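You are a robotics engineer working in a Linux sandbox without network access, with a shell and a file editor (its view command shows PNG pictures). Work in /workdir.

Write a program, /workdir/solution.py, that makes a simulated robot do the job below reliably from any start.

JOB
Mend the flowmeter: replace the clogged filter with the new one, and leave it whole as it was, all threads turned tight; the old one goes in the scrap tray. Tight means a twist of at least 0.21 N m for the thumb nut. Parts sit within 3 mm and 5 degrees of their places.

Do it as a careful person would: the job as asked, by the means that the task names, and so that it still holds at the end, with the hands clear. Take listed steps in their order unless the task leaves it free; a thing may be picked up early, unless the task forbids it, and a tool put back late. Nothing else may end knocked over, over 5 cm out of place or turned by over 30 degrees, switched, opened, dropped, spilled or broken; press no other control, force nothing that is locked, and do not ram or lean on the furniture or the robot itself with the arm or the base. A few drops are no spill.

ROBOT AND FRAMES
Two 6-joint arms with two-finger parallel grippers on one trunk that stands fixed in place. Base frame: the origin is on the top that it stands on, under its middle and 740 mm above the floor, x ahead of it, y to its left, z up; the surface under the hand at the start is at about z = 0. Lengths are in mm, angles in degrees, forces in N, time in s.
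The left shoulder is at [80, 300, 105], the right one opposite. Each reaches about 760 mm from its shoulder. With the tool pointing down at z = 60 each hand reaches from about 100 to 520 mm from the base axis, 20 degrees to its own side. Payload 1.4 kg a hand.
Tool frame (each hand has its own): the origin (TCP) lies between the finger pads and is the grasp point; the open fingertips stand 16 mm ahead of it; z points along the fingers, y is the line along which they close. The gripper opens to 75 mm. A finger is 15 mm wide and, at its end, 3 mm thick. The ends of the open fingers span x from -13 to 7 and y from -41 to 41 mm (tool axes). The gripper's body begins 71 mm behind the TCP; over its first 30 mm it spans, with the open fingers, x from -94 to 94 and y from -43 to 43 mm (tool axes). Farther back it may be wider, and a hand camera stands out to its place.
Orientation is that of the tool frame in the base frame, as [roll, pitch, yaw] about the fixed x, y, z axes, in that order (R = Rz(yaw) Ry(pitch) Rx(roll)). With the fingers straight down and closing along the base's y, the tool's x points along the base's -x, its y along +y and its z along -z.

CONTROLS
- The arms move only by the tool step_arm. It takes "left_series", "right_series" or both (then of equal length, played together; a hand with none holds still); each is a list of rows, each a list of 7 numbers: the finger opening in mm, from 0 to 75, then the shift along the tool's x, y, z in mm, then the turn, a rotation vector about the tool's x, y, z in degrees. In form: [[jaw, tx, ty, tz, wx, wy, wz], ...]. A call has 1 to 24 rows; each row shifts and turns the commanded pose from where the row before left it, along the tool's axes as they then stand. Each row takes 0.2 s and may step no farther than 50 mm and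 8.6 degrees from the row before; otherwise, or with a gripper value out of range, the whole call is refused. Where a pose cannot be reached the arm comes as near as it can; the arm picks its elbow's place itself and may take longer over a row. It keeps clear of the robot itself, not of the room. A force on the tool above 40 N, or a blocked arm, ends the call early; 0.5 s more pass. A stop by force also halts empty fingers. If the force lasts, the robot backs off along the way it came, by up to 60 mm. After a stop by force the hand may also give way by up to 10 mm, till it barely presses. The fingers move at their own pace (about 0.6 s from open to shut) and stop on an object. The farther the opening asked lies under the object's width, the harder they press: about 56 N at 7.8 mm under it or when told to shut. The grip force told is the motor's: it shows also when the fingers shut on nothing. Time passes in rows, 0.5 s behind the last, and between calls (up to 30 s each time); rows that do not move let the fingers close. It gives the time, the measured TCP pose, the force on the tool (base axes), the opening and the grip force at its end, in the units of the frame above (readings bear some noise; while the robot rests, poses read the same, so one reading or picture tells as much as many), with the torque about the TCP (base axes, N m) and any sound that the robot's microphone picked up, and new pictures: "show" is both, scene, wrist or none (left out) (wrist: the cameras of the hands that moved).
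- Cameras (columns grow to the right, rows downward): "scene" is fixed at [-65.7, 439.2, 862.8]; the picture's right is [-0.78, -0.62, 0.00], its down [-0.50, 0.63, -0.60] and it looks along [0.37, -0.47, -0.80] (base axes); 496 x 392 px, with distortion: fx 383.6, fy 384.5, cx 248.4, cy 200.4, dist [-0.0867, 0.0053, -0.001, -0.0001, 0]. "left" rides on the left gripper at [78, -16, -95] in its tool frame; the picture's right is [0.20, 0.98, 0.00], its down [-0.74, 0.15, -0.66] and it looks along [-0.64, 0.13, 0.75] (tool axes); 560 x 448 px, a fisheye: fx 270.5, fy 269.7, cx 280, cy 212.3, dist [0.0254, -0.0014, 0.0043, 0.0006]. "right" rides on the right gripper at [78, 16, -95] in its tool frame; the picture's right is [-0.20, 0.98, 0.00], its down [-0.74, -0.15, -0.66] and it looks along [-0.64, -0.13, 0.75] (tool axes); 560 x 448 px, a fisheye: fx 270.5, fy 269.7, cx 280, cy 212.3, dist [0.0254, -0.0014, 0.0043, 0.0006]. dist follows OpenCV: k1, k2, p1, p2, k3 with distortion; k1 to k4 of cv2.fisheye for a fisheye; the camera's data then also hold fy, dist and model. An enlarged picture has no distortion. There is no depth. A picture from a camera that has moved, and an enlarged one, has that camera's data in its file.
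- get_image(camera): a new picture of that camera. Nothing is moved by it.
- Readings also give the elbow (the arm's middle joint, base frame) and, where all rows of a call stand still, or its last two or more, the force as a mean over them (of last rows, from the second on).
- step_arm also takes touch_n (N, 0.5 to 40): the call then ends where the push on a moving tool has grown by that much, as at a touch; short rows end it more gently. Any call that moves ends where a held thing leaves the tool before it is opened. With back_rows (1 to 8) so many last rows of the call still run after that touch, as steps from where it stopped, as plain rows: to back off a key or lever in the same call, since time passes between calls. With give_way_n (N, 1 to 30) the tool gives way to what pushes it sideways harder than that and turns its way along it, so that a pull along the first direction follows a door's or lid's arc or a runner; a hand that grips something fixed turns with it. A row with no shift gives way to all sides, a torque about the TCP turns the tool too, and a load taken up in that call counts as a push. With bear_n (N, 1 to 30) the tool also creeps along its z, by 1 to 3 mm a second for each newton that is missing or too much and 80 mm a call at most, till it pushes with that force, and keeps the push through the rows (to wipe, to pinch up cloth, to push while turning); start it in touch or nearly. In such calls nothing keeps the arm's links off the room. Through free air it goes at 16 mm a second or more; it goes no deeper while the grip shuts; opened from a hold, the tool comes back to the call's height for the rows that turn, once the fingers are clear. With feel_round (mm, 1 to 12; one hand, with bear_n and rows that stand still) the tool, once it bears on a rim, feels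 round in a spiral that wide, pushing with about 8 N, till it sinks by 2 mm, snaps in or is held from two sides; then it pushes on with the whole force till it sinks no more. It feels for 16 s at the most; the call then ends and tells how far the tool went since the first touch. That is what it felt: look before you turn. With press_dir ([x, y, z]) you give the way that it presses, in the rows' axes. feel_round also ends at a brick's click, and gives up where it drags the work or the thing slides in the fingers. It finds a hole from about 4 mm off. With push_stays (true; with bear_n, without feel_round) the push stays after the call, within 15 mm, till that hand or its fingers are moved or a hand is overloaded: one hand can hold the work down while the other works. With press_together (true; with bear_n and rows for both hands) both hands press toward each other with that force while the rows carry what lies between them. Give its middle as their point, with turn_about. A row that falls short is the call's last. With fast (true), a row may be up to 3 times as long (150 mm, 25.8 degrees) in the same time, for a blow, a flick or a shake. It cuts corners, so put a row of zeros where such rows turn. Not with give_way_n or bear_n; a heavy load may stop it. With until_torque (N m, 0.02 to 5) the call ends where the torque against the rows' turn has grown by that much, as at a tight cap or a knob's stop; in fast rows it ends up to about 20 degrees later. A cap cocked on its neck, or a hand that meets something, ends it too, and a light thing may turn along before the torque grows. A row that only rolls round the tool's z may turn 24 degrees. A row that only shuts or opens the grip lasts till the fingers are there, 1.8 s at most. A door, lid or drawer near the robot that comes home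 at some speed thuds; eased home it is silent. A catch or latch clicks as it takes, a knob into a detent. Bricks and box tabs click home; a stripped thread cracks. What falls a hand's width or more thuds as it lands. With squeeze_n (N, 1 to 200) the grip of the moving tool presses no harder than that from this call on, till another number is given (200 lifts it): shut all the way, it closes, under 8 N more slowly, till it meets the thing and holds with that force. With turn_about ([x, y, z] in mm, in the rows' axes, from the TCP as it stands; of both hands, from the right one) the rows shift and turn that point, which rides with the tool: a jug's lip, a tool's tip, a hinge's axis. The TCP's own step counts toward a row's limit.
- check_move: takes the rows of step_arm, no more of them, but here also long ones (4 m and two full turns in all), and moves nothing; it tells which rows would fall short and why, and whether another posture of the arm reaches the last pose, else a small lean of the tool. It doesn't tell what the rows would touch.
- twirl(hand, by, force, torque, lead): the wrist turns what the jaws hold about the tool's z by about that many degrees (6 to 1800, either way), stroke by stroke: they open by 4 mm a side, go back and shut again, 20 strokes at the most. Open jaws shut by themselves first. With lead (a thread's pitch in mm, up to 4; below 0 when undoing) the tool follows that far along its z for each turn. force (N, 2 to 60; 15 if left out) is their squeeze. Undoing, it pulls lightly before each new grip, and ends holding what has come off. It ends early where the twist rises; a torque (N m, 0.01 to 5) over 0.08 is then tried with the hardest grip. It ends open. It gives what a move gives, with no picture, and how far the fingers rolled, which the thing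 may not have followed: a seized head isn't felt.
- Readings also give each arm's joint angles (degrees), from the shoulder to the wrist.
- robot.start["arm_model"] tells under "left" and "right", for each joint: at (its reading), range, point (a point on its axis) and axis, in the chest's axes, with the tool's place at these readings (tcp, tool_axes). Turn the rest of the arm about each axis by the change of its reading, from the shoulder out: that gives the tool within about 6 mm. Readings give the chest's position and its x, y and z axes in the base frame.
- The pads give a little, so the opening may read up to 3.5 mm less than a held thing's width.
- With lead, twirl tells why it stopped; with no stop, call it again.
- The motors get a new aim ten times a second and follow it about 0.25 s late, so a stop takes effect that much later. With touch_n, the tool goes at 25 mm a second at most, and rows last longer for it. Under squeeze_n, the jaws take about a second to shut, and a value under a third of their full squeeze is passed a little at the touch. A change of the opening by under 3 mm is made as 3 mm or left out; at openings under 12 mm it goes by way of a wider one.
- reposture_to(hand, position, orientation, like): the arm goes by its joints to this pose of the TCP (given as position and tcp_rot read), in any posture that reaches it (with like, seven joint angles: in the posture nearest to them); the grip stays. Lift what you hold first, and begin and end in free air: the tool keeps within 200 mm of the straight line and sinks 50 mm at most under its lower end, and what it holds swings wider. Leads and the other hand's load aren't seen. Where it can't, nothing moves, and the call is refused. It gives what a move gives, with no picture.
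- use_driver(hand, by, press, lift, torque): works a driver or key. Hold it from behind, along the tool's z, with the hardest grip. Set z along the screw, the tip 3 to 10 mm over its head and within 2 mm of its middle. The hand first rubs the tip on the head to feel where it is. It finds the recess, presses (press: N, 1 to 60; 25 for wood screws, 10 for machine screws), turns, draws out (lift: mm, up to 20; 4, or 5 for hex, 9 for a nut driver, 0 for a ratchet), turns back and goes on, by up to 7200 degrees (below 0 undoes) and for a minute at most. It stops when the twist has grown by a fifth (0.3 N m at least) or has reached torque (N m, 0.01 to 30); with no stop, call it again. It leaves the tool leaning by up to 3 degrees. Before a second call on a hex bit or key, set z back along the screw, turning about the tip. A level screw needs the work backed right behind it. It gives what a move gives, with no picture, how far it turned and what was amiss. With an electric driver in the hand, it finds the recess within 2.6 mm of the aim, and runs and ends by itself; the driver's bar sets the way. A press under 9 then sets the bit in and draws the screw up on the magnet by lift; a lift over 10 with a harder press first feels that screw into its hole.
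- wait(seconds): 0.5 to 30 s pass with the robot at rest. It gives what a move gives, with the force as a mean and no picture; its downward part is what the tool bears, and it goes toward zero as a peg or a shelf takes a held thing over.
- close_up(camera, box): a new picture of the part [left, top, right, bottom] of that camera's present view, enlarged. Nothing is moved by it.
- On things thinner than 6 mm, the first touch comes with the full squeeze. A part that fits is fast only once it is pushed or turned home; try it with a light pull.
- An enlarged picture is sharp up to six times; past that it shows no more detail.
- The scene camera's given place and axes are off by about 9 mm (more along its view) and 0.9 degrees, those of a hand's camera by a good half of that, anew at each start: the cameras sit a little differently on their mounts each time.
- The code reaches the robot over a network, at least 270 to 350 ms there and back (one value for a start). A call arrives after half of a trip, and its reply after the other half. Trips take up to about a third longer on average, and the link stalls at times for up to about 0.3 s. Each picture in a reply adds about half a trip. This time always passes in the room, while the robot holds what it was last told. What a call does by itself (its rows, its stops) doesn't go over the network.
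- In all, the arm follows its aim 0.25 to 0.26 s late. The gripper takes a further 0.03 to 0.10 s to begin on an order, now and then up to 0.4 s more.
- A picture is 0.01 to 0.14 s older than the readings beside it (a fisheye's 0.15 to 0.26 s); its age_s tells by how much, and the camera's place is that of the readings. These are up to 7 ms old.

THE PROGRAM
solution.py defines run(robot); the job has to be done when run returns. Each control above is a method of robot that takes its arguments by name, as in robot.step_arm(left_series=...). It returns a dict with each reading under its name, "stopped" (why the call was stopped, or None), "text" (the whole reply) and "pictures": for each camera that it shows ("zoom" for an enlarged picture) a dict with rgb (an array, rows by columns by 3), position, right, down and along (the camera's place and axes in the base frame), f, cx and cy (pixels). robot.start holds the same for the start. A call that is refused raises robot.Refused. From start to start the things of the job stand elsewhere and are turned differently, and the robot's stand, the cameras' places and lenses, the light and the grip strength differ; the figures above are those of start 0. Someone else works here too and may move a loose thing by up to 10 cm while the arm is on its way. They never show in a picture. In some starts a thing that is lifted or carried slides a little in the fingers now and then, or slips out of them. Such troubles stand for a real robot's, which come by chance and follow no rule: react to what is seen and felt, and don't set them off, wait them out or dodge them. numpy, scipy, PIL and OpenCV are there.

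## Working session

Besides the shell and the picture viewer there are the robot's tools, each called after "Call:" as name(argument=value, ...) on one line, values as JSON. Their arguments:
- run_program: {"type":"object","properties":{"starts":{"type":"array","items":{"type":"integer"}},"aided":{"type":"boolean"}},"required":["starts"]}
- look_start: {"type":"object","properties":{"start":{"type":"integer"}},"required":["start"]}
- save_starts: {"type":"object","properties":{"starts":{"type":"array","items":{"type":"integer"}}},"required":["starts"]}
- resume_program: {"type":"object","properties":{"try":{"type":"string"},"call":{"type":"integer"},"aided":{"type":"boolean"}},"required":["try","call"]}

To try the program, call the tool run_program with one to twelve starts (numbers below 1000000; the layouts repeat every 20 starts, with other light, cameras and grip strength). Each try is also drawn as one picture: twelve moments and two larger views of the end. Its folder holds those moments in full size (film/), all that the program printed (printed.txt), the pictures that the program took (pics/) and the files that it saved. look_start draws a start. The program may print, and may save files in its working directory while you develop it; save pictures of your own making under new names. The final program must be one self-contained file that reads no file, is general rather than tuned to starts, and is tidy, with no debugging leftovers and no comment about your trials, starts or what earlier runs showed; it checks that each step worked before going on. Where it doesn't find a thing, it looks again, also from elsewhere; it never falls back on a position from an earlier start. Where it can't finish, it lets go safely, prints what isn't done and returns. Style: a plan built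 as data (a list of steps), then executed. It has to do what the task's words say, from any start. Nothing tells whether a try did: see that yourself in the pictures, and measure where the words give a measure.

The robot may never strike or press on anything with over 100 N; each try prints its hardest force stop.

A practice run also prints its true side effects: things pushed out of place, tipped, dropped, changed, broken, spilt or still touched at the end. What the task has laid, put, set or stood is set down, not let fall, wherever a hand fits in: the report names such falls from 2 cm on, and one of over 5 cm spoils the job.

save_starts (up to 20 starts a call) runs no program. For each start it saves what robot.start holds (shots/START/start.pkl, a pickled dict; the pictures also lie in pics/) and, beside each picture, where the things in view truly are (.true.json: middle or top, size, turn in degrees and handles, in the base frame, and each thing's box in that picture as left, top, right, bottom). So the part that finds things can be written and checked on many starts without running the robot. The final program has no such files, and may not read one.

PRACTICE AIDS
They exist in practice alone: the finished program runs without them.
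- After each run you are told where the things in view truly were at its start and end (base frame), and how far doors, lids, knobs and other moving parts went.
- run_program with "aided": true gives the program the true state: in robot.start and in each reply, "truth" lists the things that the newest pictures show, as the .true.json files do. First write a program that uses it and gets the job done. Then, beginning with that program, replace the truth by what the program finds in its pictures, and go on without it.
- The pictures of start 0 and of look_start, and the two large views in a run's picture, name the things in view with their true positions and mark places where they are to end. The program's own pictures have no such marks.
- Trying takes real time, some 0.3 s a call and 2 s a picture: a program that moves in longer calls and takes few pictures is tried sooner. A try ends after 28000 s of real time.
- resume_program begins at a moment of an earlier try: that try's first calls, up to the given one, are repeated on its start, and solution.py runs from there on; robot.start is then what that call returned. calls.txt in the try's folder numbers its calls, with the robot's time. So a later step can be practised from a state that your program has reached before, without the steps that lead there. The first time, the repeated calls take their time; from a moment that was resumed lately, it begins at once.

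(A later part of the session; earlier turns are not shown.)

```bash
cd /workdir && sed -n 860,1320p dev/main.py
```

```text
                raise Failed(f"a pose is out of the {self.side} arm's reach")
            way = [forward(between) for between in np.linspace(last, angles, 7)]
            pieces = np.array([untwist(inverse(a) @ b) for a, b in zip(way, way[1:])])
            shift, angle = length(pieces[:, :3]).max(), np.degrees(length(pieces[:, 3:]).max())
            count = int(6 * max(shift / step, angle / swing)) + 1
            steps += [(jaw, between) for between in np.linspace(last, angles, count + 1)[1:]]
            last = angles
        return steps

    def run(self, steps, learn=0.0, **options):
        stopped = self.play(steps, learn, **options)
        if self.held and (SLIPPED in str(stopped) or self.sense("finger_gap") < self.held.width - 6):
            raise Lost(f"the {self.held.name} slipped from the fingers")
        if stopped:
            self.snags.append(self.pose)
            raise Failed(f"the {self.side} arm was stopped: {stopped}")

    def move(self, poses, step=30, learn=0.5):
        self.run(self.rows(poses, self.jaw, step), learn)

    def slide(self, pose, step=10, learn=0.0):
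        self.move(line(self.aim, pose, step), step + 1, learn)

    def rise(self, height):
        self.move([self.eased(pose) for pose in line(self.aim, raised(self.aim, height), 15)], learn=0.7)

    def strays(self, pose, sideways, upward):
        offset = self.pose[:3, 3] - pose[:3, 3]
        return length(offset[:2]) > sideways or abs(offset[2]) > upward

    def home_in(self, pose, *tolerances):
        for _ in range(3):
            if self.strays(pose, *tolerances):
                self.slide(pose, learn=0.6)
            if self.strays(pose, 18, 18):
                return

    def ease_down(self, pose, up=np.array([0, 0, 1])):
        """Comes down onto a pose in short steps, learning on the way how friction holds the joints back."""
        self.home_in(self.eased(frame(up * ((self.aim - pose)[:3, 3] @ up)) @ pose), 3.5, 7)
        for height in (7, 3.5, 0):
            self.slide(frame(up * height) @ pose, learn=0.7)
            if self.strays(frame(up * height) @ pose, 12, 12):
                break
        else:
            self.home_in(pose, 0.8, 1.5)
        if self.strays(pose, 3, 5):
            self.snags.append(self.pose)
            raise Failed(f"the {self.side} hand is held back")

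    def grip(self, jaw, squeeze=200):
        self.run([(jaw, self.command - self.lag)], squeeze_n=squeeze)

    def synchronise(self):
        """Gives the arm an absolute command, so that later rows start from a known one."""
        command = self.command - self.lag
        pose = frame(FOOT[self.side]) @ forward(command)
        self.reply = self.robot.reposture_to(
            hand=self.side, position=pose[:3, 3].tolist(), like=self.sense("joint angles"),
            orientation=Rotation.from_matrix(pose[:3, :3]).as_euler("xyz", True).tolist())
        self.command, self.lag, self.settled = command, np.clip(command - self.angles, -4, 4), False

    # -- its camera

    @property
    def view(self):
        return self.mount @ inverse(self.pose)

    def picture(self, around=None, radius=0):
        if not self.settled:
            self.reply, self.settled = self.robot.wait(seconds=0.6), True
        return super().picture(around, radius)

    def riders(self, *but):
        load = [(self.held.solids, self.mount @ self.hold)] if self.held and self.held not in but else []
        return [(hand_solids(self.sense("finger_gap")), self.mount)] + load

    def calibrate_mount(self):
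        """Finds the camera's true place on the gripper from the outline of the open fingers."""
        picture = self.close_up([130, 110, 430, 370])
        fingers = hand_solids(self.sense("finger_gap"))
        rough = fit(picture, fingers, self.mount, [], spread(6, 3), 45)
        found = Fit(frame(rough.pose[:3, 3], self.mount[:3, :3]))
        for search in (12, 4):
            found = fit(picture, fingers, found.pose, [], spread(6, 0.3), search)
        if found.share > 0.6:
            self.mount = found.pose
        return found.share > 0.6

    def slopes(self, errors):
        """How the world, as the camera sees it, twists with each error."""
        angles = self.angles
        back = inverse(self.model(angles, errors))
        return np.stack([untwist(self.model(angles, errors + d) @ back) / -1e-5 for d in np.eye(21) * 1e-5], 1)

    def correct(self, found):
        """Takes in a fit of the meter."""
        noise = np.linalg.inv(found.information / 4 + spread(100, 30)) + np.linalg.inv(spread(0.15, 0.05))
        trust = np.linalg.inv(noise)
        self.doubt[6:12, 6:12] += np.linalg.inv(spread(0.2, 0.04))
        known, errors = np.linalg.inv(self.doubt), self.errors.copy()
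        for _ in range(3):
            slopes = self.slopes(errors)
            off = untwist(self.model(self.angles, errors) @ inverse(self.mount) @ found.pose)
            self.doubt = np.linalg.inv(slopes.T @ trust @ slopes + known)
            errors += self.doubt @ (slopes.T @ trust @ off - known @ (errors - self.errors))
        self.errors = errors


# ---------------------------------------------------------------- the workplace

SWINGS = np.arange(-120, 121, 5)  # headings of the tool, from the line between the arm's foot and the work
TILTS = range(-35, 51, 5)
TIPPING_TILTS, TIPPING_SWING = (45, -36), 80  # as near to a quarter turn as the table lets the gripper come
HEADROOM = 15  # kept to all things on the way
CRUISE = 90  # kept to the table on long ways, since loose things may have been moved


class Workplace:
    """Knows where things are, looks for them, and moves the hands among them."""

    def __init__(self, robot):
        self.scene = Camera(robot, "scene")
        self.hands = [Hand(robot, side) for side in FOOT]
        self.hand = self.hands[0]  # the one at work
        self.posts = Part("robot", POSTS, frame())
        self.body = Part("flowmeter", BODY, frame(), fixed=True)
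        self.nuts = [Part(f"thumb nut {k + 1}", NUT, frame([*stud, LUG_TOP]), fixed=True,
                          seat=(*stud, THREAD_TOP), entry=STUD_TOP - THREAD_TOP, waist=6.5, face=(6.5, 11.5, UPRIGHT))
                     for k, stud in enumerate(STUDS)]
        self.nozzle = Part("inlet nozzle", NOZZLE, frame([0, 0, DISC_TOP]), fixed=True, period=120,
                           seat=(0, 0, DISC_TOP), entry=52, keep_yaw=True, waist=45, squeeze=45)
        self.straightener = Part("flow straightener", STRAIGHTENER, frame([0, 0, 74]), yellow=False,
                                 seat=(0, 0, 74), entry=4, keep_yaw=True, waist=12, face=(3, 13, INVERTED))
        self.old_filter = Part("clogged filter", OLD_FILTER, frame([0, 0, 50]), yellow=False,
                               seat=(0, 0, 50), entry=6, waist=10.5)
        self.new_filter = Part("new filter", NEW_FILTER, yellow=True,
                               seat=(0, 0, 50), entry=6, waist=10.5, face=(16, 22, INVERTED))
        self.tray = Part("scrap tray", TRAY, period=180)
        self.parts = [self.posts, self.body, *self.nuts, self.nozzle, self.straightener,
                      self.old_filter, self.new_filter, self.tray]

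    def standing(self, *but):
        return [part for part in self.parts if part.pose is not None and part not in (*but, self.hand.held)]

    def solids(self, *but):
        return [solid for part in self.standing(*but) for solid in part.placed()]

    def bodies(self, camera, *but):
        """What a camera has before it, as (solids, pose in the camera) pairs."""
        if camera is self.scene:
            but += (self.posts,)  # they are modelled too stout to tell what they hide from afar
        return camera.riders(*but) + [(self.solids(*but), camera.view)]

    # -- moving about

    def room(self, hand, tips, tilt, gap, solids, lifts=(0,), slope=np.eye(3)):
        """For each swing, the room to spare (in mm and degrees) with the fingertips at a point and above it."""
        headings = hand.heading_to(tips) + SWINGS
        room = np.array([min(hand.margin(raised(reach_pose(tips, heading, tilt, slope), lift)) for lift in lifts)
                         for heading in headings], float)
        room = np.minimum(room, length(tips[:2] - hand.foot[:2, 3]) - 165 + 0.2 * tips[2] - 2 * min(tilt + 10, 0))
        points = apply(reach_pose([0, 0, 0], 0, tilt), hand_points(gap))
        near = [solid for solid in solids if solid.distance(np.asarray(tips)) < 170]
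        if (room > 0).any():
            turned = np.array([points @ (slope @ rz(heading)).T for heading in headings[room > 0]])
            room[room > 0] = np.minimum(room[room > 0], clearance(turned + tips, near))
        return room

    def overreach(self, tips, headings, tilt):
        """For each heading, how far the gripper gets out beyond the meter, where other things may stand."""
        points = apply(reach_pose([0, 0, 0], 0, tilt), hand_points(60))
        outward = self.posts.pose[:3, 0] - [0, 0, 0.4]
        return np.array([max(((points @ rz(heading).T + tips) @ outward).max() - 130, 0) for heading in headings])

    def travel(self, goal):
        """Goes to a pose, no higher than it takes to clear everything on the way."""
        hand, solids = self.hand, self.solids()
        points = hand_points(hand.jaw)
        if hand.held:
            points = np.vstack([points, apply(hand.hold, hand.held.points)])
        ends = [hand.aim, goal]
        heights = [apply(pose, points)[:, 2].min() for pose in ends]
        lowest = max(min(heights), CRUISE * (length(goal[:2, 3] - hand.aim[:2, 3]) > 70))
        for height in np.arange(lowest, max(lowest + 1, 260), 8):
            way = hand.way(*(hand.eased(raised(pose, max(height - z, 0))) for pose, z in zip(ends, heights)))
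            if all(clearance(apply(pose, points), solids) >= HEADROOM for pose in way) and self.allowed(way):
                break
        if height > heights[0]:
            hand.rise(height - heights[0])
        hand.move(way[::-4][::-1] + [hand.eased(pose) for pose in line(way[-1], goal, 25)[:-1]] + [goal])

    def hover(self, inward, swing=0):
        """Holds the hand high near its foot, with the arm and the tool turned so far toward the other arm."""
        hand = self.hand
        arm, tool = bearing(hand.foot[:, 0]) + np.array([inward, inward + swing]) * (-1 if hand.side == "left" else 1)
        self.travel(hand.eased(reach_pose(hand.foot[:3, 3] + [*polar(230, arm), 70], tool, 0)))

    def rest(self):
        self.hover(-60)

    def move_robot(self, motion, hands):
        """Corrects where the robot is thought to stand."""
        self.posts.pose = motion @ self.posts.pose
        for hand in hands:
            hand.anchor = motion @ hand.anchor

    def nearer_hand(self):
        return min(self.hands, key=lambda hand: length(hand.foot[:2, 3]) - 40 * (hand.side == "left"))

    def usable_hands(self):
        return [self.hand] + [hand for hand in self.hands if hand is not self.hand and not self.hand.held]

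    def switch(self, hand):
        if hand is not self.hand:
            self.rest()
            self.hand = hand

    def use(self, hand):
        """Makes this the working hand, and calibrates it the first time."""
        self.switch(hand)
        if hand.calibrated:
            return
        hand.grip(75)
        for inward in (-60, -30, 0):
            self.hover(inward)
            if hand.calibrate_mount():
                break
        else:
            raise Failed(f"the {hand.side} camera does not see its fingers")
        seen = 0
        for swing, back, height in ((0, 70, 175), (60, 60, 165), (-60, 60, 165), (0, 30, 150)):
            heading = hand.heading_to([0, 0]) + swing
            self.travel(hand.eased(reach_pose([*polar(-back, heading), height], heading, 0)))
            if self.look_at_meter():
                seen += 1
            elif not seen and (meter := self.spot_meter(hand)) is not None:
                hand.anchor = frame([*-(inverse(hand.view) @ meter)[:2, 3], 0]) @ hand.anchor
        if seen < 3:
            raise Failed(f"the {hand.side} camera does not see the meter")
        hand.calibrated = True

    def allowed(self, poses, slack=0):
        """Whether the robot leaves the working hand room along some poses, even if it strays by `slack` mm."""
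        toward = min((post.at - pose[:2, 3] for post in self.posts.placed() for pose in poses), key=length)
        stray = frame([*slack * unit(toward), -slack / 3])
        return length(toward) > 260 or self.hand.allows([stray @ pose for pose in poses])

    def approachable(self, pose):
        """Whether the working hand may come down to a pose from above."""
        try:
            return self.allowed([self.hand.eased(raised(pose, height), 0) for height in np.linspace(54, 0, 10)], 9)
        except Failed:
            return False

    def best(self, options, enough):
        """Chooses a hand, and the choice of most worth among its (worth, poses, choice) options.

        The other hand is asked only if the working one offers less than `enough`.
        """
        @cache
        def ranked(hand, calibrated):
            return sorted(options(hand), key=lambda option: (hand.shuns(option[1]), -option[0]))

        def offer(hand):
            return max((option[0] for option in ranked(hand, hand.calibrated)), default=-np.inf)

        hands = self.usable_hands()
        for hand in hands if offer(self.hand) >= enough else sorted(hands, key=offer, reverse=True):
            if offer(hand) > -np.inf:
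                self.use(hand)
                for _, poses, choice in ranked(hand, True)[:150]:
                    if all(map(self.approachable, poses)):
                        return choice
        raise OutOfReach("neither hand can get there")

    # -- measuring

    def look_at_meter(self):
        """Corrects the hand's idea of where it is. Tells whether the meter was seen well."""
        hand, picture = self.hand, self.hand.picture()
        fixed = [part for part in self.parts if part.fixed]
        solids, others = [solid for part in fixed for solid in part.placed()], self.bodies(hand, *fixed)
        slopes = hand.slopes(hand.errors)
        for slack in (1, 4):
            doubt = slopes @ hand.doubt @ slopes.T + np.linalg.inv(spread(slack, 0.3 * slack))
            search = 2.5 * np.sqrt(np.trace(doubt[:3, :3]) / 3) * picture.focal[0] / length(hand.view[:3, 3])
            found = fit(picture, solids, hand.view, others, np.linalg.inv(2 * doubt), np.clip(search, 6, 50))
            if search > 12:
                found = fit(picture, solids, found.pose, others, np.linalg.inv(2 * doubt), 8)
            if found.share > 0.62:
                hand.correct(found)
                return True
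        return False

    def sight(self, part, camera, guess, doubt=3, yaws=(0,), share=0.58):
        """Measures a part at rest that may be within about `doubt` mm of a guess, and turned by one of some yaws."""
        middle = apply(guess, [0, 0, part.height / 2])
        picture = camera.picture(middle, part.radius + part.height / 2 + 3 * doubt)
        search = min(2.5 * doubt * picture.focal[0] / length(apply(camera.view, middle)), 60)
        others, known = self.bodies(camera, part), spread([doubt, doubt, 3], [1, 1, 10 if part.unsure else doubt])
        guess, fits = camera.view @ (level(guess) if part.unsure else guess), []
        for posture in part.postures:
            solids, guesses = tumbled(part.shape, posture), (guess @ frame(axes=rz(yaw)) for yaw in yaws)
            if part.unsure and posture == LYING:
                fits.append((1, posture, fit_rolled(picture, solids, guess, others, known, 1.5 * search)))
                continue
            fits.append((1, posture, best_fit(picture, solids, guesses, others, known, search)))
            if part.unsure:
                fits.append((0.8, posture, fit_fallen(picture, solids, guess, others, part.period)))
        odds, posture, found = max(fits, key=lambda entry: entry[0] * entry[2].share * entry[2].merit)
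        pose = inverse(camera.view) @ found.pose
        if found.share < share - 0.06 * (part.unsure and part.period > 0) or found.count <= 30 or lean(pose) > 50:
            return False
        alike = [other for other in self.standing(part) if part.seat and other.seat and other.width == part.width]
        yellow = looks_yellow(picture, tumbled(part.shape, posture), found.pose, others)
        if any(other.is_at(pose[:3, 3], 14) for other in alike) or part.yellow not in (None, yellow):
            return False
        part.pose = pose if odds < 1 and lean(pose) > 4 else level(pose)
        part.assume(posture)
        if part.unsure and part.face and posture != LYING:
            part.judge_face(picture, found.pose)
        return True

    def check_hold(self):
        """Measures how the held part sits in the fingers."""
        hand, part = self.hand, self.hand.held
        middle = apply(hand.pose @ hand.hold, [0, 0, part.height / 2])
        picture = hand.picture(middle, part.radius + part.height / 2 + 10)
        axes = np.kron(np.eye(2), hand.hold[:3, :3])
        known, found = axes.T @ spread([3, 0.7, 3], [1, 4, 1]) @ axes, Fit(None)
        for slid in (0, 6, -6, *range(12, int(part.height - part.grip_height) + 6, 6)):
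            if found.share < 0.75:
                guess = hand.mount @ hand.hold @ frame([0, 0, -slid])
                found = max(found, fit(picture, part.solids, guess, self.bodies(hand, part), known, 30),
                            key=lambda found: found.merit)
        if found.share > 0.5:
            hand.hold = inverse(hand.mount) @ found.pose
        return found.share > 0.5

    def visible(self, part, hand, pose):
        """How many points of a part's outline a hand's camera would see from a pose."""
        view = hand.mount @ inverse(pose)
        return len(Outline(hand.lens, part.solids, view @ part.pose, [(self.solids(part), view)]).points)

    def inspect(self, part):
        """Looks at a part from close by, and from other sides if it is not where it should be."""
        tried, above = [], max(30, 0.8 * part.radius)

        def views(hand):
            tips, solids = part.pose[:3, 3] + [0, 0, part.height + above], self.solids()
            for tilt in range(-35, 56, 15):
                for swing in SWINGS[::4][self.room(hand, tips, tilt, hand.jaw, solids)[::4] > 3]:
                    heading = hand.heading_to(tips) + swing
                    pose = reach_pose(tips, heading, tilt)
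                    if all(abs(swing - other) > 45 for other in tried):
                        effort = abs(hand.solve(pose) - hand.angles).max() / 200 + abs(tilt - 15) / 100
                        effort += self.overreach(tips, [heading], tilt)[0] / 30
                        yield np.log(self.visible(part, hand, pose) + 1) - effort, [pose], (pose, swing)

        for _ in range(3):
            try:
                pose, swing = self.best(views, 1)
            except OutOfReach:
                above += 40
                continue
            self.travel(pose)
            if length(pose[:2, 3]) < 120:
                self.look_at_meter()
            if self.sight(part, self.hand, part.pose):
                part.unsure, part.doubts = part.leans, None
                return True
            tried = [] if self.spot(part, self.hand) else tried + [swing]
        return False

    # -- searching

    def viewpoints(self):
        """The cameras to search with, each brought to a new place in turn."""
        self.rest()
        yield self.scene
        for hand in self.usable_hands():
            for inward, swing in ((45, 0), (0, 80), (0, 0), (-45, 0), (30, -80)):
                self.switch(hand)
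                self.hover(inward, swing)
                yield hand
                yield self.scene

    def spot(self, part, camera):
        """Searches a camera's whole view for a part. Each place that it tries becomes less likely to it."""
        if part.doubts is None:
            away = np.zeros(GRID.shape[:2]) if part.pose is None else length(GRID - part.pose[:2, 3])
            part.doubts = {searcher: 1 + (away / 300) ** 3 for searcher in (self.scene, *self.hands)}
        yaw = 0 if part.pose is None else bearing(part.pose[:, 0])
        yaws = np.arange(-part.period / 2, part.period / 2 + 1, 15)
        forms = [(tumbled(part.shape, posture), yaw + turned) for posture in part.postures
                 for turned in ((0, 45, 90, 135) if posture == LYING else yaws)]
        ground = [other for other in (self.body, self.nozzle, self.tray) if other in self.standing(part)]
        picture, sights = camera.picture(), unit(apply(camera.view, TABLE + [0, 0, part.height / 2]))
        odds = np.isinf(cast(camera.riders(), sights.reshape(-1, 3))[0]).reshape(GRID.shape[:2]) / part.doubts[camera]
        for other in self.standing(part, *ground):
            odds[length(GRID - other.pose[:2, 3]) < (other.width / 2 if other.seat else 0)] = 0
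        if part.pose is None or part is self.tray:
            odds[BODY[0].distance(TABLE) < part.radius / 2] = 0
        floor = [solid for other in ground for solid in other.placed()]
        for guess in likely_poses(picture, camera.view, forms, floor, odds):
            part.doubts[camera][length(GRID - guess[:2, 3]) < 35] += 2
            if self.sight(part, camera, frame(guess[:3, 3], rz(yaw)), 10, yaws, 0.58 if part.period else 0.66):
                part.pose[2, 3] = part.pose[2, 3] if part.leans else guess[2, 3]
                return True
        return False

    def locate(self, part):
        """Measures a part from close by, after a search if it is not where it was."""
        searches = (self.spot(part, camera) and self.inspect(part) for camera in self.viewpoints())
        if not self.inspect(part) and not any(searches):
            part.unsure = part.seat is not None
            raise Failed(f"the {part.name} is not to be seen")

    def spot_meter(self, camera):
        """Searches a camera's whole view for the meter. Returns its pose in the camera's frame, if it is there."""
        solids = [solid for part in self.parts if part.fixed for solid in part.placed()]
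        for guess in likely_poses(camera.picture(), camera.view, [(solids, yaw) for yaw in range(0, 90, 15)]):
            picture, known = camera.picture(apply(guess, [0, 0, 50]), 170), spread([15, 15, 8], [1, 1, 8])
            search = min(20 * picture.focal[0] / length(apply(camera.view, guess[:3, 3])), 40)
            guesses = (camera.view @ guess @ frame(axes=rz(quarter)) for quarter in range(0, 360, 90))
            found = best_fit(picture, solids, guesses, camera.riders(), known, search)
            if found.share > 0.62:
                return found.pose
        return None

    def bare_place(self, part, cost, need, lane=0):
        """The place of least cost that is seen to be bare for `need` mm round it and round a lane through it."""
        def along(distances):
            cells = [(GRID + share * lane - GRID[0, 0]) / CELL for share in np.linspace(-1.3, 0.9, 6)]
            return np.min([map_coordinates(distances, cell.transpose(2, 0, 1), order=0) for cell in cells], 0)

        cost = np.where(along(np.min([solid.distance(TABLE) for solid in self.solids(part)], 0)) > need, cost, np.inf)
        bare = length(GRID - part.pose[:2, 3]) < part.radius + part.height
        for looks, camera in enumerate(self.viewpoints()):
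            bare |= camera.picture().hues(apply(camera.view, TABLE)) == GREEN
            free = along(distance_transform_edt(binary_closing(bare, np.ones((3, 3)))) * CELL) > need - 10
            if cost.min(where=free, initial=np.inf) < cost.min() + 40 * (looks + 1):
                return np.unravel_index(np.where(free, cost, np.inf).argmin(), cost.shape)
        raise OutOfReach(f"there is no free place for the {part.name}")

    def free_spot(self, part, *hands):
        """A place for a part, within easy reach of some hands and on the robot's side of the meter if it can be."""
        cost = length(GRID)
        for hand in hands or [self.nearer_hand()]:
            back = inverse(hand.foot)
            away = apply(back, TABLE)[..., :2]
            cost += abs(length(away) - 320) / 2 + 3 * np.maximum(away[..., 0] - back[0, 3], 0)
            cost[(length(away) < 220) | (length(away) > (520 if hands else 470)) | (away[..., 0] < 80)] = np.inf
        return frame(TABLE[self.bare_place(part, cost, max(part.radius + 25, 80))])

    def tipping_site(self, part):
        """A place near a part where a hand has room to swing along the x axis."""
        left, right = (GRID - hand.foot[:2, 3] for hand in self.hands)
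        away = np.where((length(left) < length(right))[..., None], left, right)
        across, cost = unit(away) @ rz(-TIPPING_SWING)[:2, :2], length(GRID - part.pose[:2, 3]) + length(GRID) / 2
```

```bash
cd /workdir && sed -n 1320,1768p dev/main.py
```

```text
        across, cost = unit(away) @ rz(-TIPPING_SWING)[:2, :2], length(GRID - part.pose[:2, 3]) + length(GRID) / 2
        cost[(abs(length(away) - 292) > 72) | (away @ self.posts.pose[:2, 0] < 40)] = np.inf
        cell = self.bare_place(part, cost, 58, 90 * across)
        return frame(TABLE[cell], rz(bearing(across[cell])))


# ---------------------------------------------------------------- the job

NUDGES = [(0, 0, 0), (0, 0, 0), (0.8, 0.8, 1.5), (-0.8, -0.8, -1.5)]  # x, y, yaw
TIGHT = 0.32  # N m beyond the arm's own friction, with a reserve over the 0.21 N m asked for
BACKLASH = 8  # of each stroke, lost in the soft joints


class Job(Workplace):
    # -- carrying

    def let_go(self, part):
        hand = self.hand
        hand.held = None
        hand.grip(part.gap)
        hand.rise(part.height - part.grip_height + HEADROOM + 4)
        if abs(hand.lag).max() > 1.2:
            hand.synchronise()

    def take(self, part, goal, entry, keep_yaw):
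        """Lifts a part in a grip that also suits its goal. Returns the goal, turned to suit the grip."""
        lying, yaw = part.posture == LYING, bearing(part.pose[:, 0])
        lift = 10 + max(part.seat[2] + part.entry - part.pose[2, 3], 0) * part.over_seat
        ends = [(apply(pose, [0, 0, part.grip_height]), (0, up), leaning(pose))
                for pose, up in ((part.pose, lift), (goal, entry + 10))]

        def misfit(before, after):
            return wrapped(bearing(goal[:, 0]) - yaw - after + before, 180 if lying else 360) * keep_yaw

        def grips(hand):
            solids = self.solids(part)
            before, after = (hand.heading_to(tips) + SWINGS for tips, *_ in ends)
            for tilt in TILTS:
                taking, giving = (self.room(hand, tips, tilt, part.gap, solids, *rest) for tips, *rest in ends)
                least = np.minimum(taking[:, None], giving)
                worth = np.minimum(least, 8) - (abs(SWINGS)[:, None] + abs(SWINGS)) / 90 - abs(tilt - 15) / 15
                worth -= self.overreach(ends[0][0], before, tilt)[:, None] / 8
                worth[(least < 1.5) | (abs(misfit(before[:, None], after)) > 2.6)] = -np.inf
                worth[lying & (abs(wrapped(before - yaw, 180)) > 8)] = -np.inf
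                for i, j in enumerate(worth.argmax(1)):
                    if worth[i, j] > -np.inf and (i % 3 == 0 or worth[i, j] == worth.max()):
                        poses = [reach_pose(tips, heading, tilt, slope)
                                 for (tips, _, slope), heading in zip(ends, (before[i], after[j]))]
                        yield worth[i, j], poses, (tilt, before[i], after[j])

        tilt, before, after = self.best(grips, 2)
        self.lift(part, before, tilt, lift)
        return frame(goal[:3, 3], rz(bearing(goal[:, 0]) if keep_yaw and not lying else yaw + after - before))

    def fetch(self, part, goal, entry, keep_yaw):
        """Takes a part for a goal. If no hand reaches both ends, it is handed over by way of the table."""
        for hands in (self.hands, self.hands[:1], self.hands[1:]):
            with suppress(OutOfReach):
                return self.take(part, goal, entry, keep_yaw)
            with suppress(OutOfReach):
                self.put(self.take(part, self.free_spot(part, *hands), 0, False), 0)
                self.locate(part)
        self.make_room(part)
        raise OutOfReach(f"neither hand can take the {part.name} to its goal")

    def make_room(self, part):
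        """Moves away the parts that stand on the table close by a part."""
        for other in self.standing(part, self.tray):
            close = length(other.pose[:3, 3] - part.pose[:3, 3]) < other.radius + part.radius + 45
            if close and other.seat and length(other.pose[:2, 3]) > 110 and not self.in_tray(other):
                self.locate(other)
                self.put(self.take(other, self.free_spot(other), 0, False), 0)

    def lift(self, part, heading, tilt, rise):
        def grip_at(pose, height):
            return reach_pose(apply(pose, [0, 0, height]), heading, tilt, leaning(pose))

        hand = self.hand
        hand.grip(part.gap)
        self.travel(hand.eased(grip_at(part.pose, part.height + HEADROOM + 2)))
        if length(part.pose[:2, 3]) < 120:
            self.look_at_meter()
        if not self.sight(part, hand, part.pose) and self.visible(part, hand, hand.pose) > 40:
            raise Failed(f"the {part.name} is no longer where it was")
        pose = grip_at(part.pose, part.grip_height)
        hand.ease_down(pose, part.pose[:3, 2])
        hand.grip(0, part.squeeze)
        if abs(hand.sense("finger_gap") - part.width + 1.5) > 3.5:
            raise Failed(f"the fingers did not close on the {part.name}")
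        hold, height = inverse(hand.pose) @ part.pose, hand.pose[2, 3]
        hold[1, 3] = 0
        if part.leans and part.over_seat:
            pose = grip_at(level(part.pose), part.grip_height + part.radius * length(part.pose[:2, 2]) - 5)
        hand.slide(raised(pose, 11), 4)
        if part.over_seat and hand.pose[2, 3] < height + 2.5:
            hand.slide(pose)
            raise Failed(f"the {part.name} does not come off")
        part.fixed = part.fallen = False
        hand.held, hand.hold, hand.origin = part, hold, level(part.pose)
        for step in np.linspace(11, rise + 3, int(rise / 15) + 2)[1:]:
            hand.slide(raised(pose, step), 5, learn=0.7)

    def press_down(self, pose, height, near):
        """Goes on down with a light push until the tool stops. Returns its height over a pose."""
        hand, push = self.hand, 7
        while height > -6:
            hand.slide(raised(pose, height - (push if height > near else 5)), 3)
            last, height = height, hand.pose[2, 3] - pose[2, 3]
            if last - height < 2:
                if height < near or push > 7:
                    break
                push = 11
        return height

    def put(self, goal, entry):
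        """Sets the held part down at its goal; where it meets a rim, it is lifted and tried again."""
        hand, part = self.hand, self.hand.held
        self.check_hold()
        self.travel(hand.eased(raised(goal @ inverse(hand.hold), entry + HEADROOM + 2)))
        lag, near = hand.lag, min(0.6 * entry, 4) if entry else 3.5 + length(goal[:2, 3]) / 100
        for x, y, yaw in NUDGES:
            if length(goal[:2, 3]) < 120:
                self.look_at_meter()
            self.check_hold()
            pose = goal @ frame([x, y, 0], rz(yaw)) @ inverse(hand.hold)
            hand.ease_down(raised(pose, entry + 4))
            height = self.press_down(pose, entry + 4, near)
            if height < near:
                hand.slide(raised(pose, height - 1))
                part.pose = level(hand.pose @ hand.hold)
                return self.let_go(part)
            hand.lag = lag
            hand.slide(raised(pose, entry + HEADROOM + 8), 5)
        raise Failed(f"the {part.name} does not go down to its place")

    def lies_at(self, part, goal, within):
        """Looks whether a part is at a place; if it is not, finds out where it is."""
        if length(goal[:2, 3]) < 120 and length(self.hand.pose[:2, 3]) < 150:
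            self.look_at_meter()
        if part.unsure or not (self.sight(part, self.hand, part.pose) and part.is_at(goal[:3, 3], within)):
            self.locate(part)
        return part.is_at(goal[:3, 3], within)

    def check_place(self, part, goal, within):
        posture = part.posture
        if not self.lies_at(part, goal, within) or part.posture != posture:
            raise Failed(f"the {part.name} is not in its place")

    def set_aside(self, part, goal):
        self.put(self.fetch(part, goal, 0, False), 0)
        self.check_place(part, goal, 8)

    def tip_over(self, part, site):
        """Gives a tumbled part a quarter turn toward upright, swinging the tool along the site's x axis."""
        heading, foot_first = bearing(site[:, 0]), part.posture == INVERTED or part.pose[:, 0] @ site[:, 0] > 0
        tilts = TIPPING_TILTS[::1 if foot_first else -1]
        poses = [reach_pose(apply(site, [0, 0, part.grip_height]), heading, tilt) for tilt in tilts]
        self.best(lambda hand: [(1, poses, None)] if min(map(hand.margin, poses)) > 0 else [], 1)
        part.pose = frame(part.pose[:3, 3], rz(heading if foot_first else heading + 180))
        self.lift(part, heading, tilts[0], 20)
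        hand, middle = self.hand, frame([0, 0, part.height / 2], ry(-90))
        part.assume(part.posture - 90)
        hand.hold = hand.hold @ middle @ frame([0, 0, -part.height / 2])
        self.check_hold()
        hand.origin = frame(site[:3, 3] + [0, 0, 2], (poses[1] @ hand.hold)[:3, :3])
        self.put(hand.origin, 0)
        part.unsure = part.posture == UPRIGHT

    def stand_up(self, part):
        """Sets a part on its foot again if it has tumbled."""
        site = None
        for _ in range(6):
            if part.posture == UPRIGHT:
                return
            site = self.tipping_site(part) if site is None else site
            askew = part.posture == LYING and abs(part.pose[:, 1] @ site[:, 0]) > 0.25
            if askew or length(part.pose[:2, 3] - site[:2, 3]) > 15:
                self.put(self.fetch(part, site, 0, part.posture == LYING), 0)
            else:
                self.tip_over(part, site)
            self.locate(part)
        raise Failed(f"the {part.name} does not stand up")

    def park(self, nut):
        if nut.over_seat or not self.lies_at(nut, nut.bay, 8) or nut.posture != UPRIGHT:
            self.stand_up(nut)
            self.set_aside(nut, nut.bay)

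    def clear_meter(self):
        """Makes sure that the nuts that wait on the meter are out of the way."""
        for nut in self.nuts:
            if length(nut.pose[:2, 3]) < 120:
                self.park(nut)

    def take_off(self, part):
        goal = self.free_spot(part)
        self.locate(part)
        if length(part.pose[:2, 3]) < 150:
            if not part.fallen:
                self.clear_meter()
            self.set_aside(part, goal)

    def install(self, part):
        """Lets a part down into its seat."""
        goal = frame(part.seat)
        self.locate(part)
        self.stand_up(part)
        if part.fallen or not part.is_at(part.seat):
            self.put(self.fetch(part, goal, part.entry, part.keep_yaw), part.entry)
            self.check_place(part, goal, 2.5)

    def stack(self, part, below=None):
        """Fits a part into the meter, once the one below it is seen in its place."""
        if not part.is_at(part.seat):
            if length(part.pose[:2, 3]) < 150 and part.fallen:
                self.take_off(part)
            if below:
                self.install(below)
            self.clear_meter()
        self.install(part)
        if part is self.nozzle:
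            part.pose, part.fixed = frame(part.seat), True

    def scrap(self, part):
        self.locate(self.tray)
        self.locate(part)
        if part.fallen or not self.in_tray(part):
            if not part.fallen:
                self.clear_meter()
            part.fallen = False
            goal = self.fetch(part, raised(self.tray.pose, TRAY_FLOOR), 40, False)
            self.locate(self.tray)
            self.put(frame([*self.tray.pose[:2, 3], TRAY_FLOOR], goal[:3, :3]), 0)
            self.locate(self.tray)
            self.locate(part)
        if not self.in_tray(part):
            raise Failed(f"the {part.name} is not in the tray")

    def in_tray(self, part):
        x, y, _ = apply(inverse(self.tray.pose), part.pose[:3, 3])
        return abs(x) < 70 and abs(y) < 55 and part.pose[2, 3] < 22

    # -- threads

    def take_stance(self, nut, direction):
        """Puts the open fingers round a nut where they have the longest stroke. Returns that stroke."""
        nut.fixed, nut.pose[:2, 3] = False, nut.seat[:2]
        tips = apply(nut.pose, [0, 0, nut.grip_height])
        low = np.r_[tips[:2], LUG_TOP + nut.grip_height]

        def strokes(hand):
            for tilt in TILTS:
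                free = self.room(hand, low, tilt, nut.width + 8, self.solids(nut), (0, 20)) > 3
                bounds = np.flatnonzero(np.diff(np.r_[0, free, 0])).reshape(-1, 2) - [0, 1]
                for first, last in hand.heading_to(tips) + SWINGS[bounds]:
                    spare = max(last - first - 160, 0) / 2
                    if last - first >= 25:
                        worth = last - first - 2 * spare - abs(tilt - 20) / 10 + 5 * min(tilt, 0)
                        headings = np.linspace(first + spare, last - spare, 5)[::direction]
                        poses = [reach_pose(low, heading, tilt) for heading in headings]
                        yield worth, poses, (tilt, *headings[[0, -1]])

        tilt, start, end = self.best(strokes, 60)
        hand, pose = self.hand, reach_pose(tips, start, tilt)
        hand.grip(nut.width + 10)
        self.travel(hand.eased(raised(pose, 32)))
        self.look_at_meter()
        hand.ease_down(pose)
        return tilt, start, end

    def arc(self, nut, tilt, start, end, step):
        """The poses of the hand as it swings round a nut."""
        tips = apply(nut.pose, [0, 0, nut.grip_height])
        headings = np.linspace(start, end, int(abs(end - start) / step) + 2)[1:]
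        return [reach_pose(tips, heading, tilt) for heading in headings]

    def swing_back(self, nut, stance):
        """Lets go of a nut in mid-stroke and returns to the stroke's start."""
        hand, (tilt, start, end) = self.hand, stance
        heading = (start + end) / 2 + wrapped(bearing(hand.pose[:, 1]) - 90 - (start + end) / 2)
        hand.slide(reach_pose(apply(nut.pose, [0, 0, nut.grip_height]), heading, tilt))
        hand.grip(nut.width + 8)
        hand.move(self.arc(nut, tilt, heading, start, 15))

    def spin(self, nut, stance, turns, squeeze):
        """Turns a nut along its thread, stroke by stroke. On the way down it ends where the fingers slip."""
        hand, (tilt, start, end) = self.hand, stance
        shut, opened, gain = nut.width - 10, nut.width + 8, (abs(end - start) - BACKLASH) / 360
        for _ in range(int(np.ceil(turns / gain))):
            here = hand.command - hand.lag
            nut.pose[2, 3] = np.clip(nut.pose[2, 3] + PITCH * gain * np.sign(end - start), LUG_TOP, THREAD_TOP)
            forth = hand.rows(self.arc(nut, tilt, start, end, 22), shut, 60, 25)
            there = forth[-1][1]
            back = hand.rows(self.arc(nut, tilt, end, start, 22), opened, 60, 25, there)
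            stroke = [(shut, here), *forth, (shut, there), (opened, there), *back]
            stopped = hand.play(stroke, 0.2, fast=True, squeeze_n=squeeze)
            if stopped and SLIPPED not in stopped:
                raise Failed(f"the {hand.side} arm was stopped: {stopped}")
            if stopped:
                self.swing_back(nut, stance)
                if end < start:
                    return

    def tighten(self, nut, stance):
        """Makes one slow stroke with a hard grip. Tells whether the nut held against it."""
        hand, (tilt, start, end) = self.hand, stance
        heading, twists = start - 8, [0]
        hand.move(self.arc(nut, tilt, start, heading, 4), learn=0)
        friction = max(hand.sense("torque")[2], 0)
        hand.grip(0, 50)
        while not (tight := max(twists) > 1.6 * TIGHT or np.sum(np.array(twists) > TIGHT) > 2) and heading > end:
            heading, last = heading - (7 if twists[-1] < 0.12 else 4), heading
            hand.move(self.arc(nut, tilt, last, heading, 8), learn=0)
            twists.append(hand.sense("torque")[2] - friction)
        self.swing_back(nut, stance)
        return tight

    def remove_nut(self, nut):
        nut.fixed, nut.bay = False, frame([*polar(68, bearing(nut.seat) + 60), DISC_TOP])
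        if length(nut.bay[:2, 3] - self.nearer_hand().foot[:2, 3]) < 175:
            nut.bay = self.free_spot(nut)
        self.locate(nut)
        if nut.over_seat:
            self.spin(nut, self.take_stance(nut, 1), (THREAD_TOP - nut.pose[2, 3]) / PITCH + 0.8, 60)
            self.let_go(nut)
            self.locate(nut)
        self.park(nut)

    def screw_on(self, nut):
        self.locate(nut)
        if not nut.over_seat or nut.posture != UPRIGHT or nut.leans or nut.fallen:
            self.install(nut)
        stance = self.take_stance(nut, -1)
        self.spin(nut, stance, (nut.pose[2, 3] - LUG_TOP) / PITCH + 0.6, 25)
        tight = any(self.tighten(nut, stance) for _ in range(3))
        self.let_go(nut)
        self.check_place(nut, frame([*nut.seat[:2], LUG_TOP]), 2)
        if not tight:
            raise Failed(f"the {nut.name} is not tight yet")
        nut.pose, nut.fixed = frame([*nut.seat[:2], LUG_TOP]), True

    # -- beginning and end

    def raise_hands(self):
        for hand in self.hands:
            self.hand = hand
            hand.rise(max(180 - hand.pose[2, 3], 0))
            hand.synchronise()
            self.rest()

    def find_meter(self):
        """Moves the world frame to the meter."""
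        for camera in self.viewpoints():
            if (seen := self.spot_meter(camera)) is not None:
                meter = level(inverse(camera.view) @ seen)
                meter[2, 3] = 0
                self.scene.mount = seen if camera is self.scene else self.scene.mount @ meter
                return self.move_robot(inverse(meter), self.hands)
        raise Failed("the flowmeter is not to be seen")

    def find(self, part):
        if not any(self.spot(part, camera) for camera in self.viewpoints()):
            raise Failed(f"the {part.name} is not to be seen")

    def calibrate(self):
        hand = self.nearer_hand()
        self.use(hand)
        shift = hand.foot[:2, 3] - apply(self.posts.pose, FOOT[hand.side])[:2]
        self.move_robot(frame([*shift, 0]), self.usable_hands()[1:])

    def recover(self, trouble):
        """Empties the hand and gets it clear after a step has failed."""
        hand, part = self.hand, self.hand.held
        if isinstance(trouble, Lost):
            part.pose, hand.held = level(hand.pose @ hand.hold), None
            below, _ = from_above(self.solids(part), part.pose[None, :2, 3])
            part.pose[2, 3] = part.seat[2] if part.over_seat else below[0]
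            part.unsure = part.fallen = True
            for nut in self.nuts:
                nut.unsure |= not nut.over_seat and length(nut.pose[:2, 3] - part.pose[:2, 3]) < part.radius + 90
        elif part:
            return self.put(hand.origin, part.entry * (length(hand.origin[:2, 3] - part.seat[:2]) < 6))
        elif hand.sense("grasp_force") > 5:
            hand.grip(min(hand.sense("finger_gap") + 12, 75))
        hand.rise(40)
        hand.synchronise()
        hand.grip(75)
        if part:
            self.locate(part)

    def drop_out(self):
        """Sets down what the hand still holds, straight below it."""
        hand = self.hand
        hand.play(hand.rows(line(hand.aim, raised(hand.aim, -(hand.pose @ hand.hold)[2, 3] - 5)), hand.jaw), touch_n=6)
        self.let_go(hand.held)


# ---------------------------------------------------------------- the plan

ATTEMPTS = 6


def plan(job):
    """The steps, each as (what it does, action, its arguments...)."""
    return [("raise the hands", job.raise_hands),
            ("find the flowmeter", job.find_meter),
            ("calibrate the nearer arm", job.calibrate),
            *((f"find the {part.name}", job.find, part) for part in (job.new_filter, job.tray)),
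            *((f"take off {nut.name}", job.remove_nut, nut) for nut in job.nuts),
            *((f"take off the {part.name}", job.take_off, part) for part in (job.nozzle, job.straightener)),
            ("put the clogged filter in the scrap tray", job.scrap, job.old_filter),
            ("fit the new filter", job.stack, job.new_filter),
            ("fit the flow straightener", job.stack, job.straightener, job.new_filter),
            ("fit the inlet nozzle", job.stack, job.nozzle, job.straightener),
            *((f"screw {nut.name} on tight", job.screw_on, nut) for nut in job.nuts),
            ("take the hand away", job.rest)]


def attempt(job, action, *arguments):
    """Runs an action. Returns what went wrong, if anything did."""
    try:
        action(*arguments)
    except (Failed, job.hand.robot.Refused, ValueError) as trouble:
        print(f"Trouble: {trouble}")
        return trouble
    return None


def execute(job, steps):
    """Runs the steps in order, each until it has worked. Returns those that are not done."""
    for index, (_, *step) in enumerate(steps):
        for _ in range(ATTEMPTS):
            trouble = attempt(job, *step)
            if trouble is None:
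                break
            for _ in range(2):
                trouble = trouble and attempt(job, job.recover, trouble)
            if job.hand.held:
                attempt(job, job.drop_out)
        else:
            attempt(job, job.rest)
            return steps[index:]
    return []


def run(robot):
    job = Job(robot)
    undone = execute(job, plan(job))
    print("Not done: " + "; ".join(step[0] for step in undone) if undone else "The flowmeter is mended.")
```

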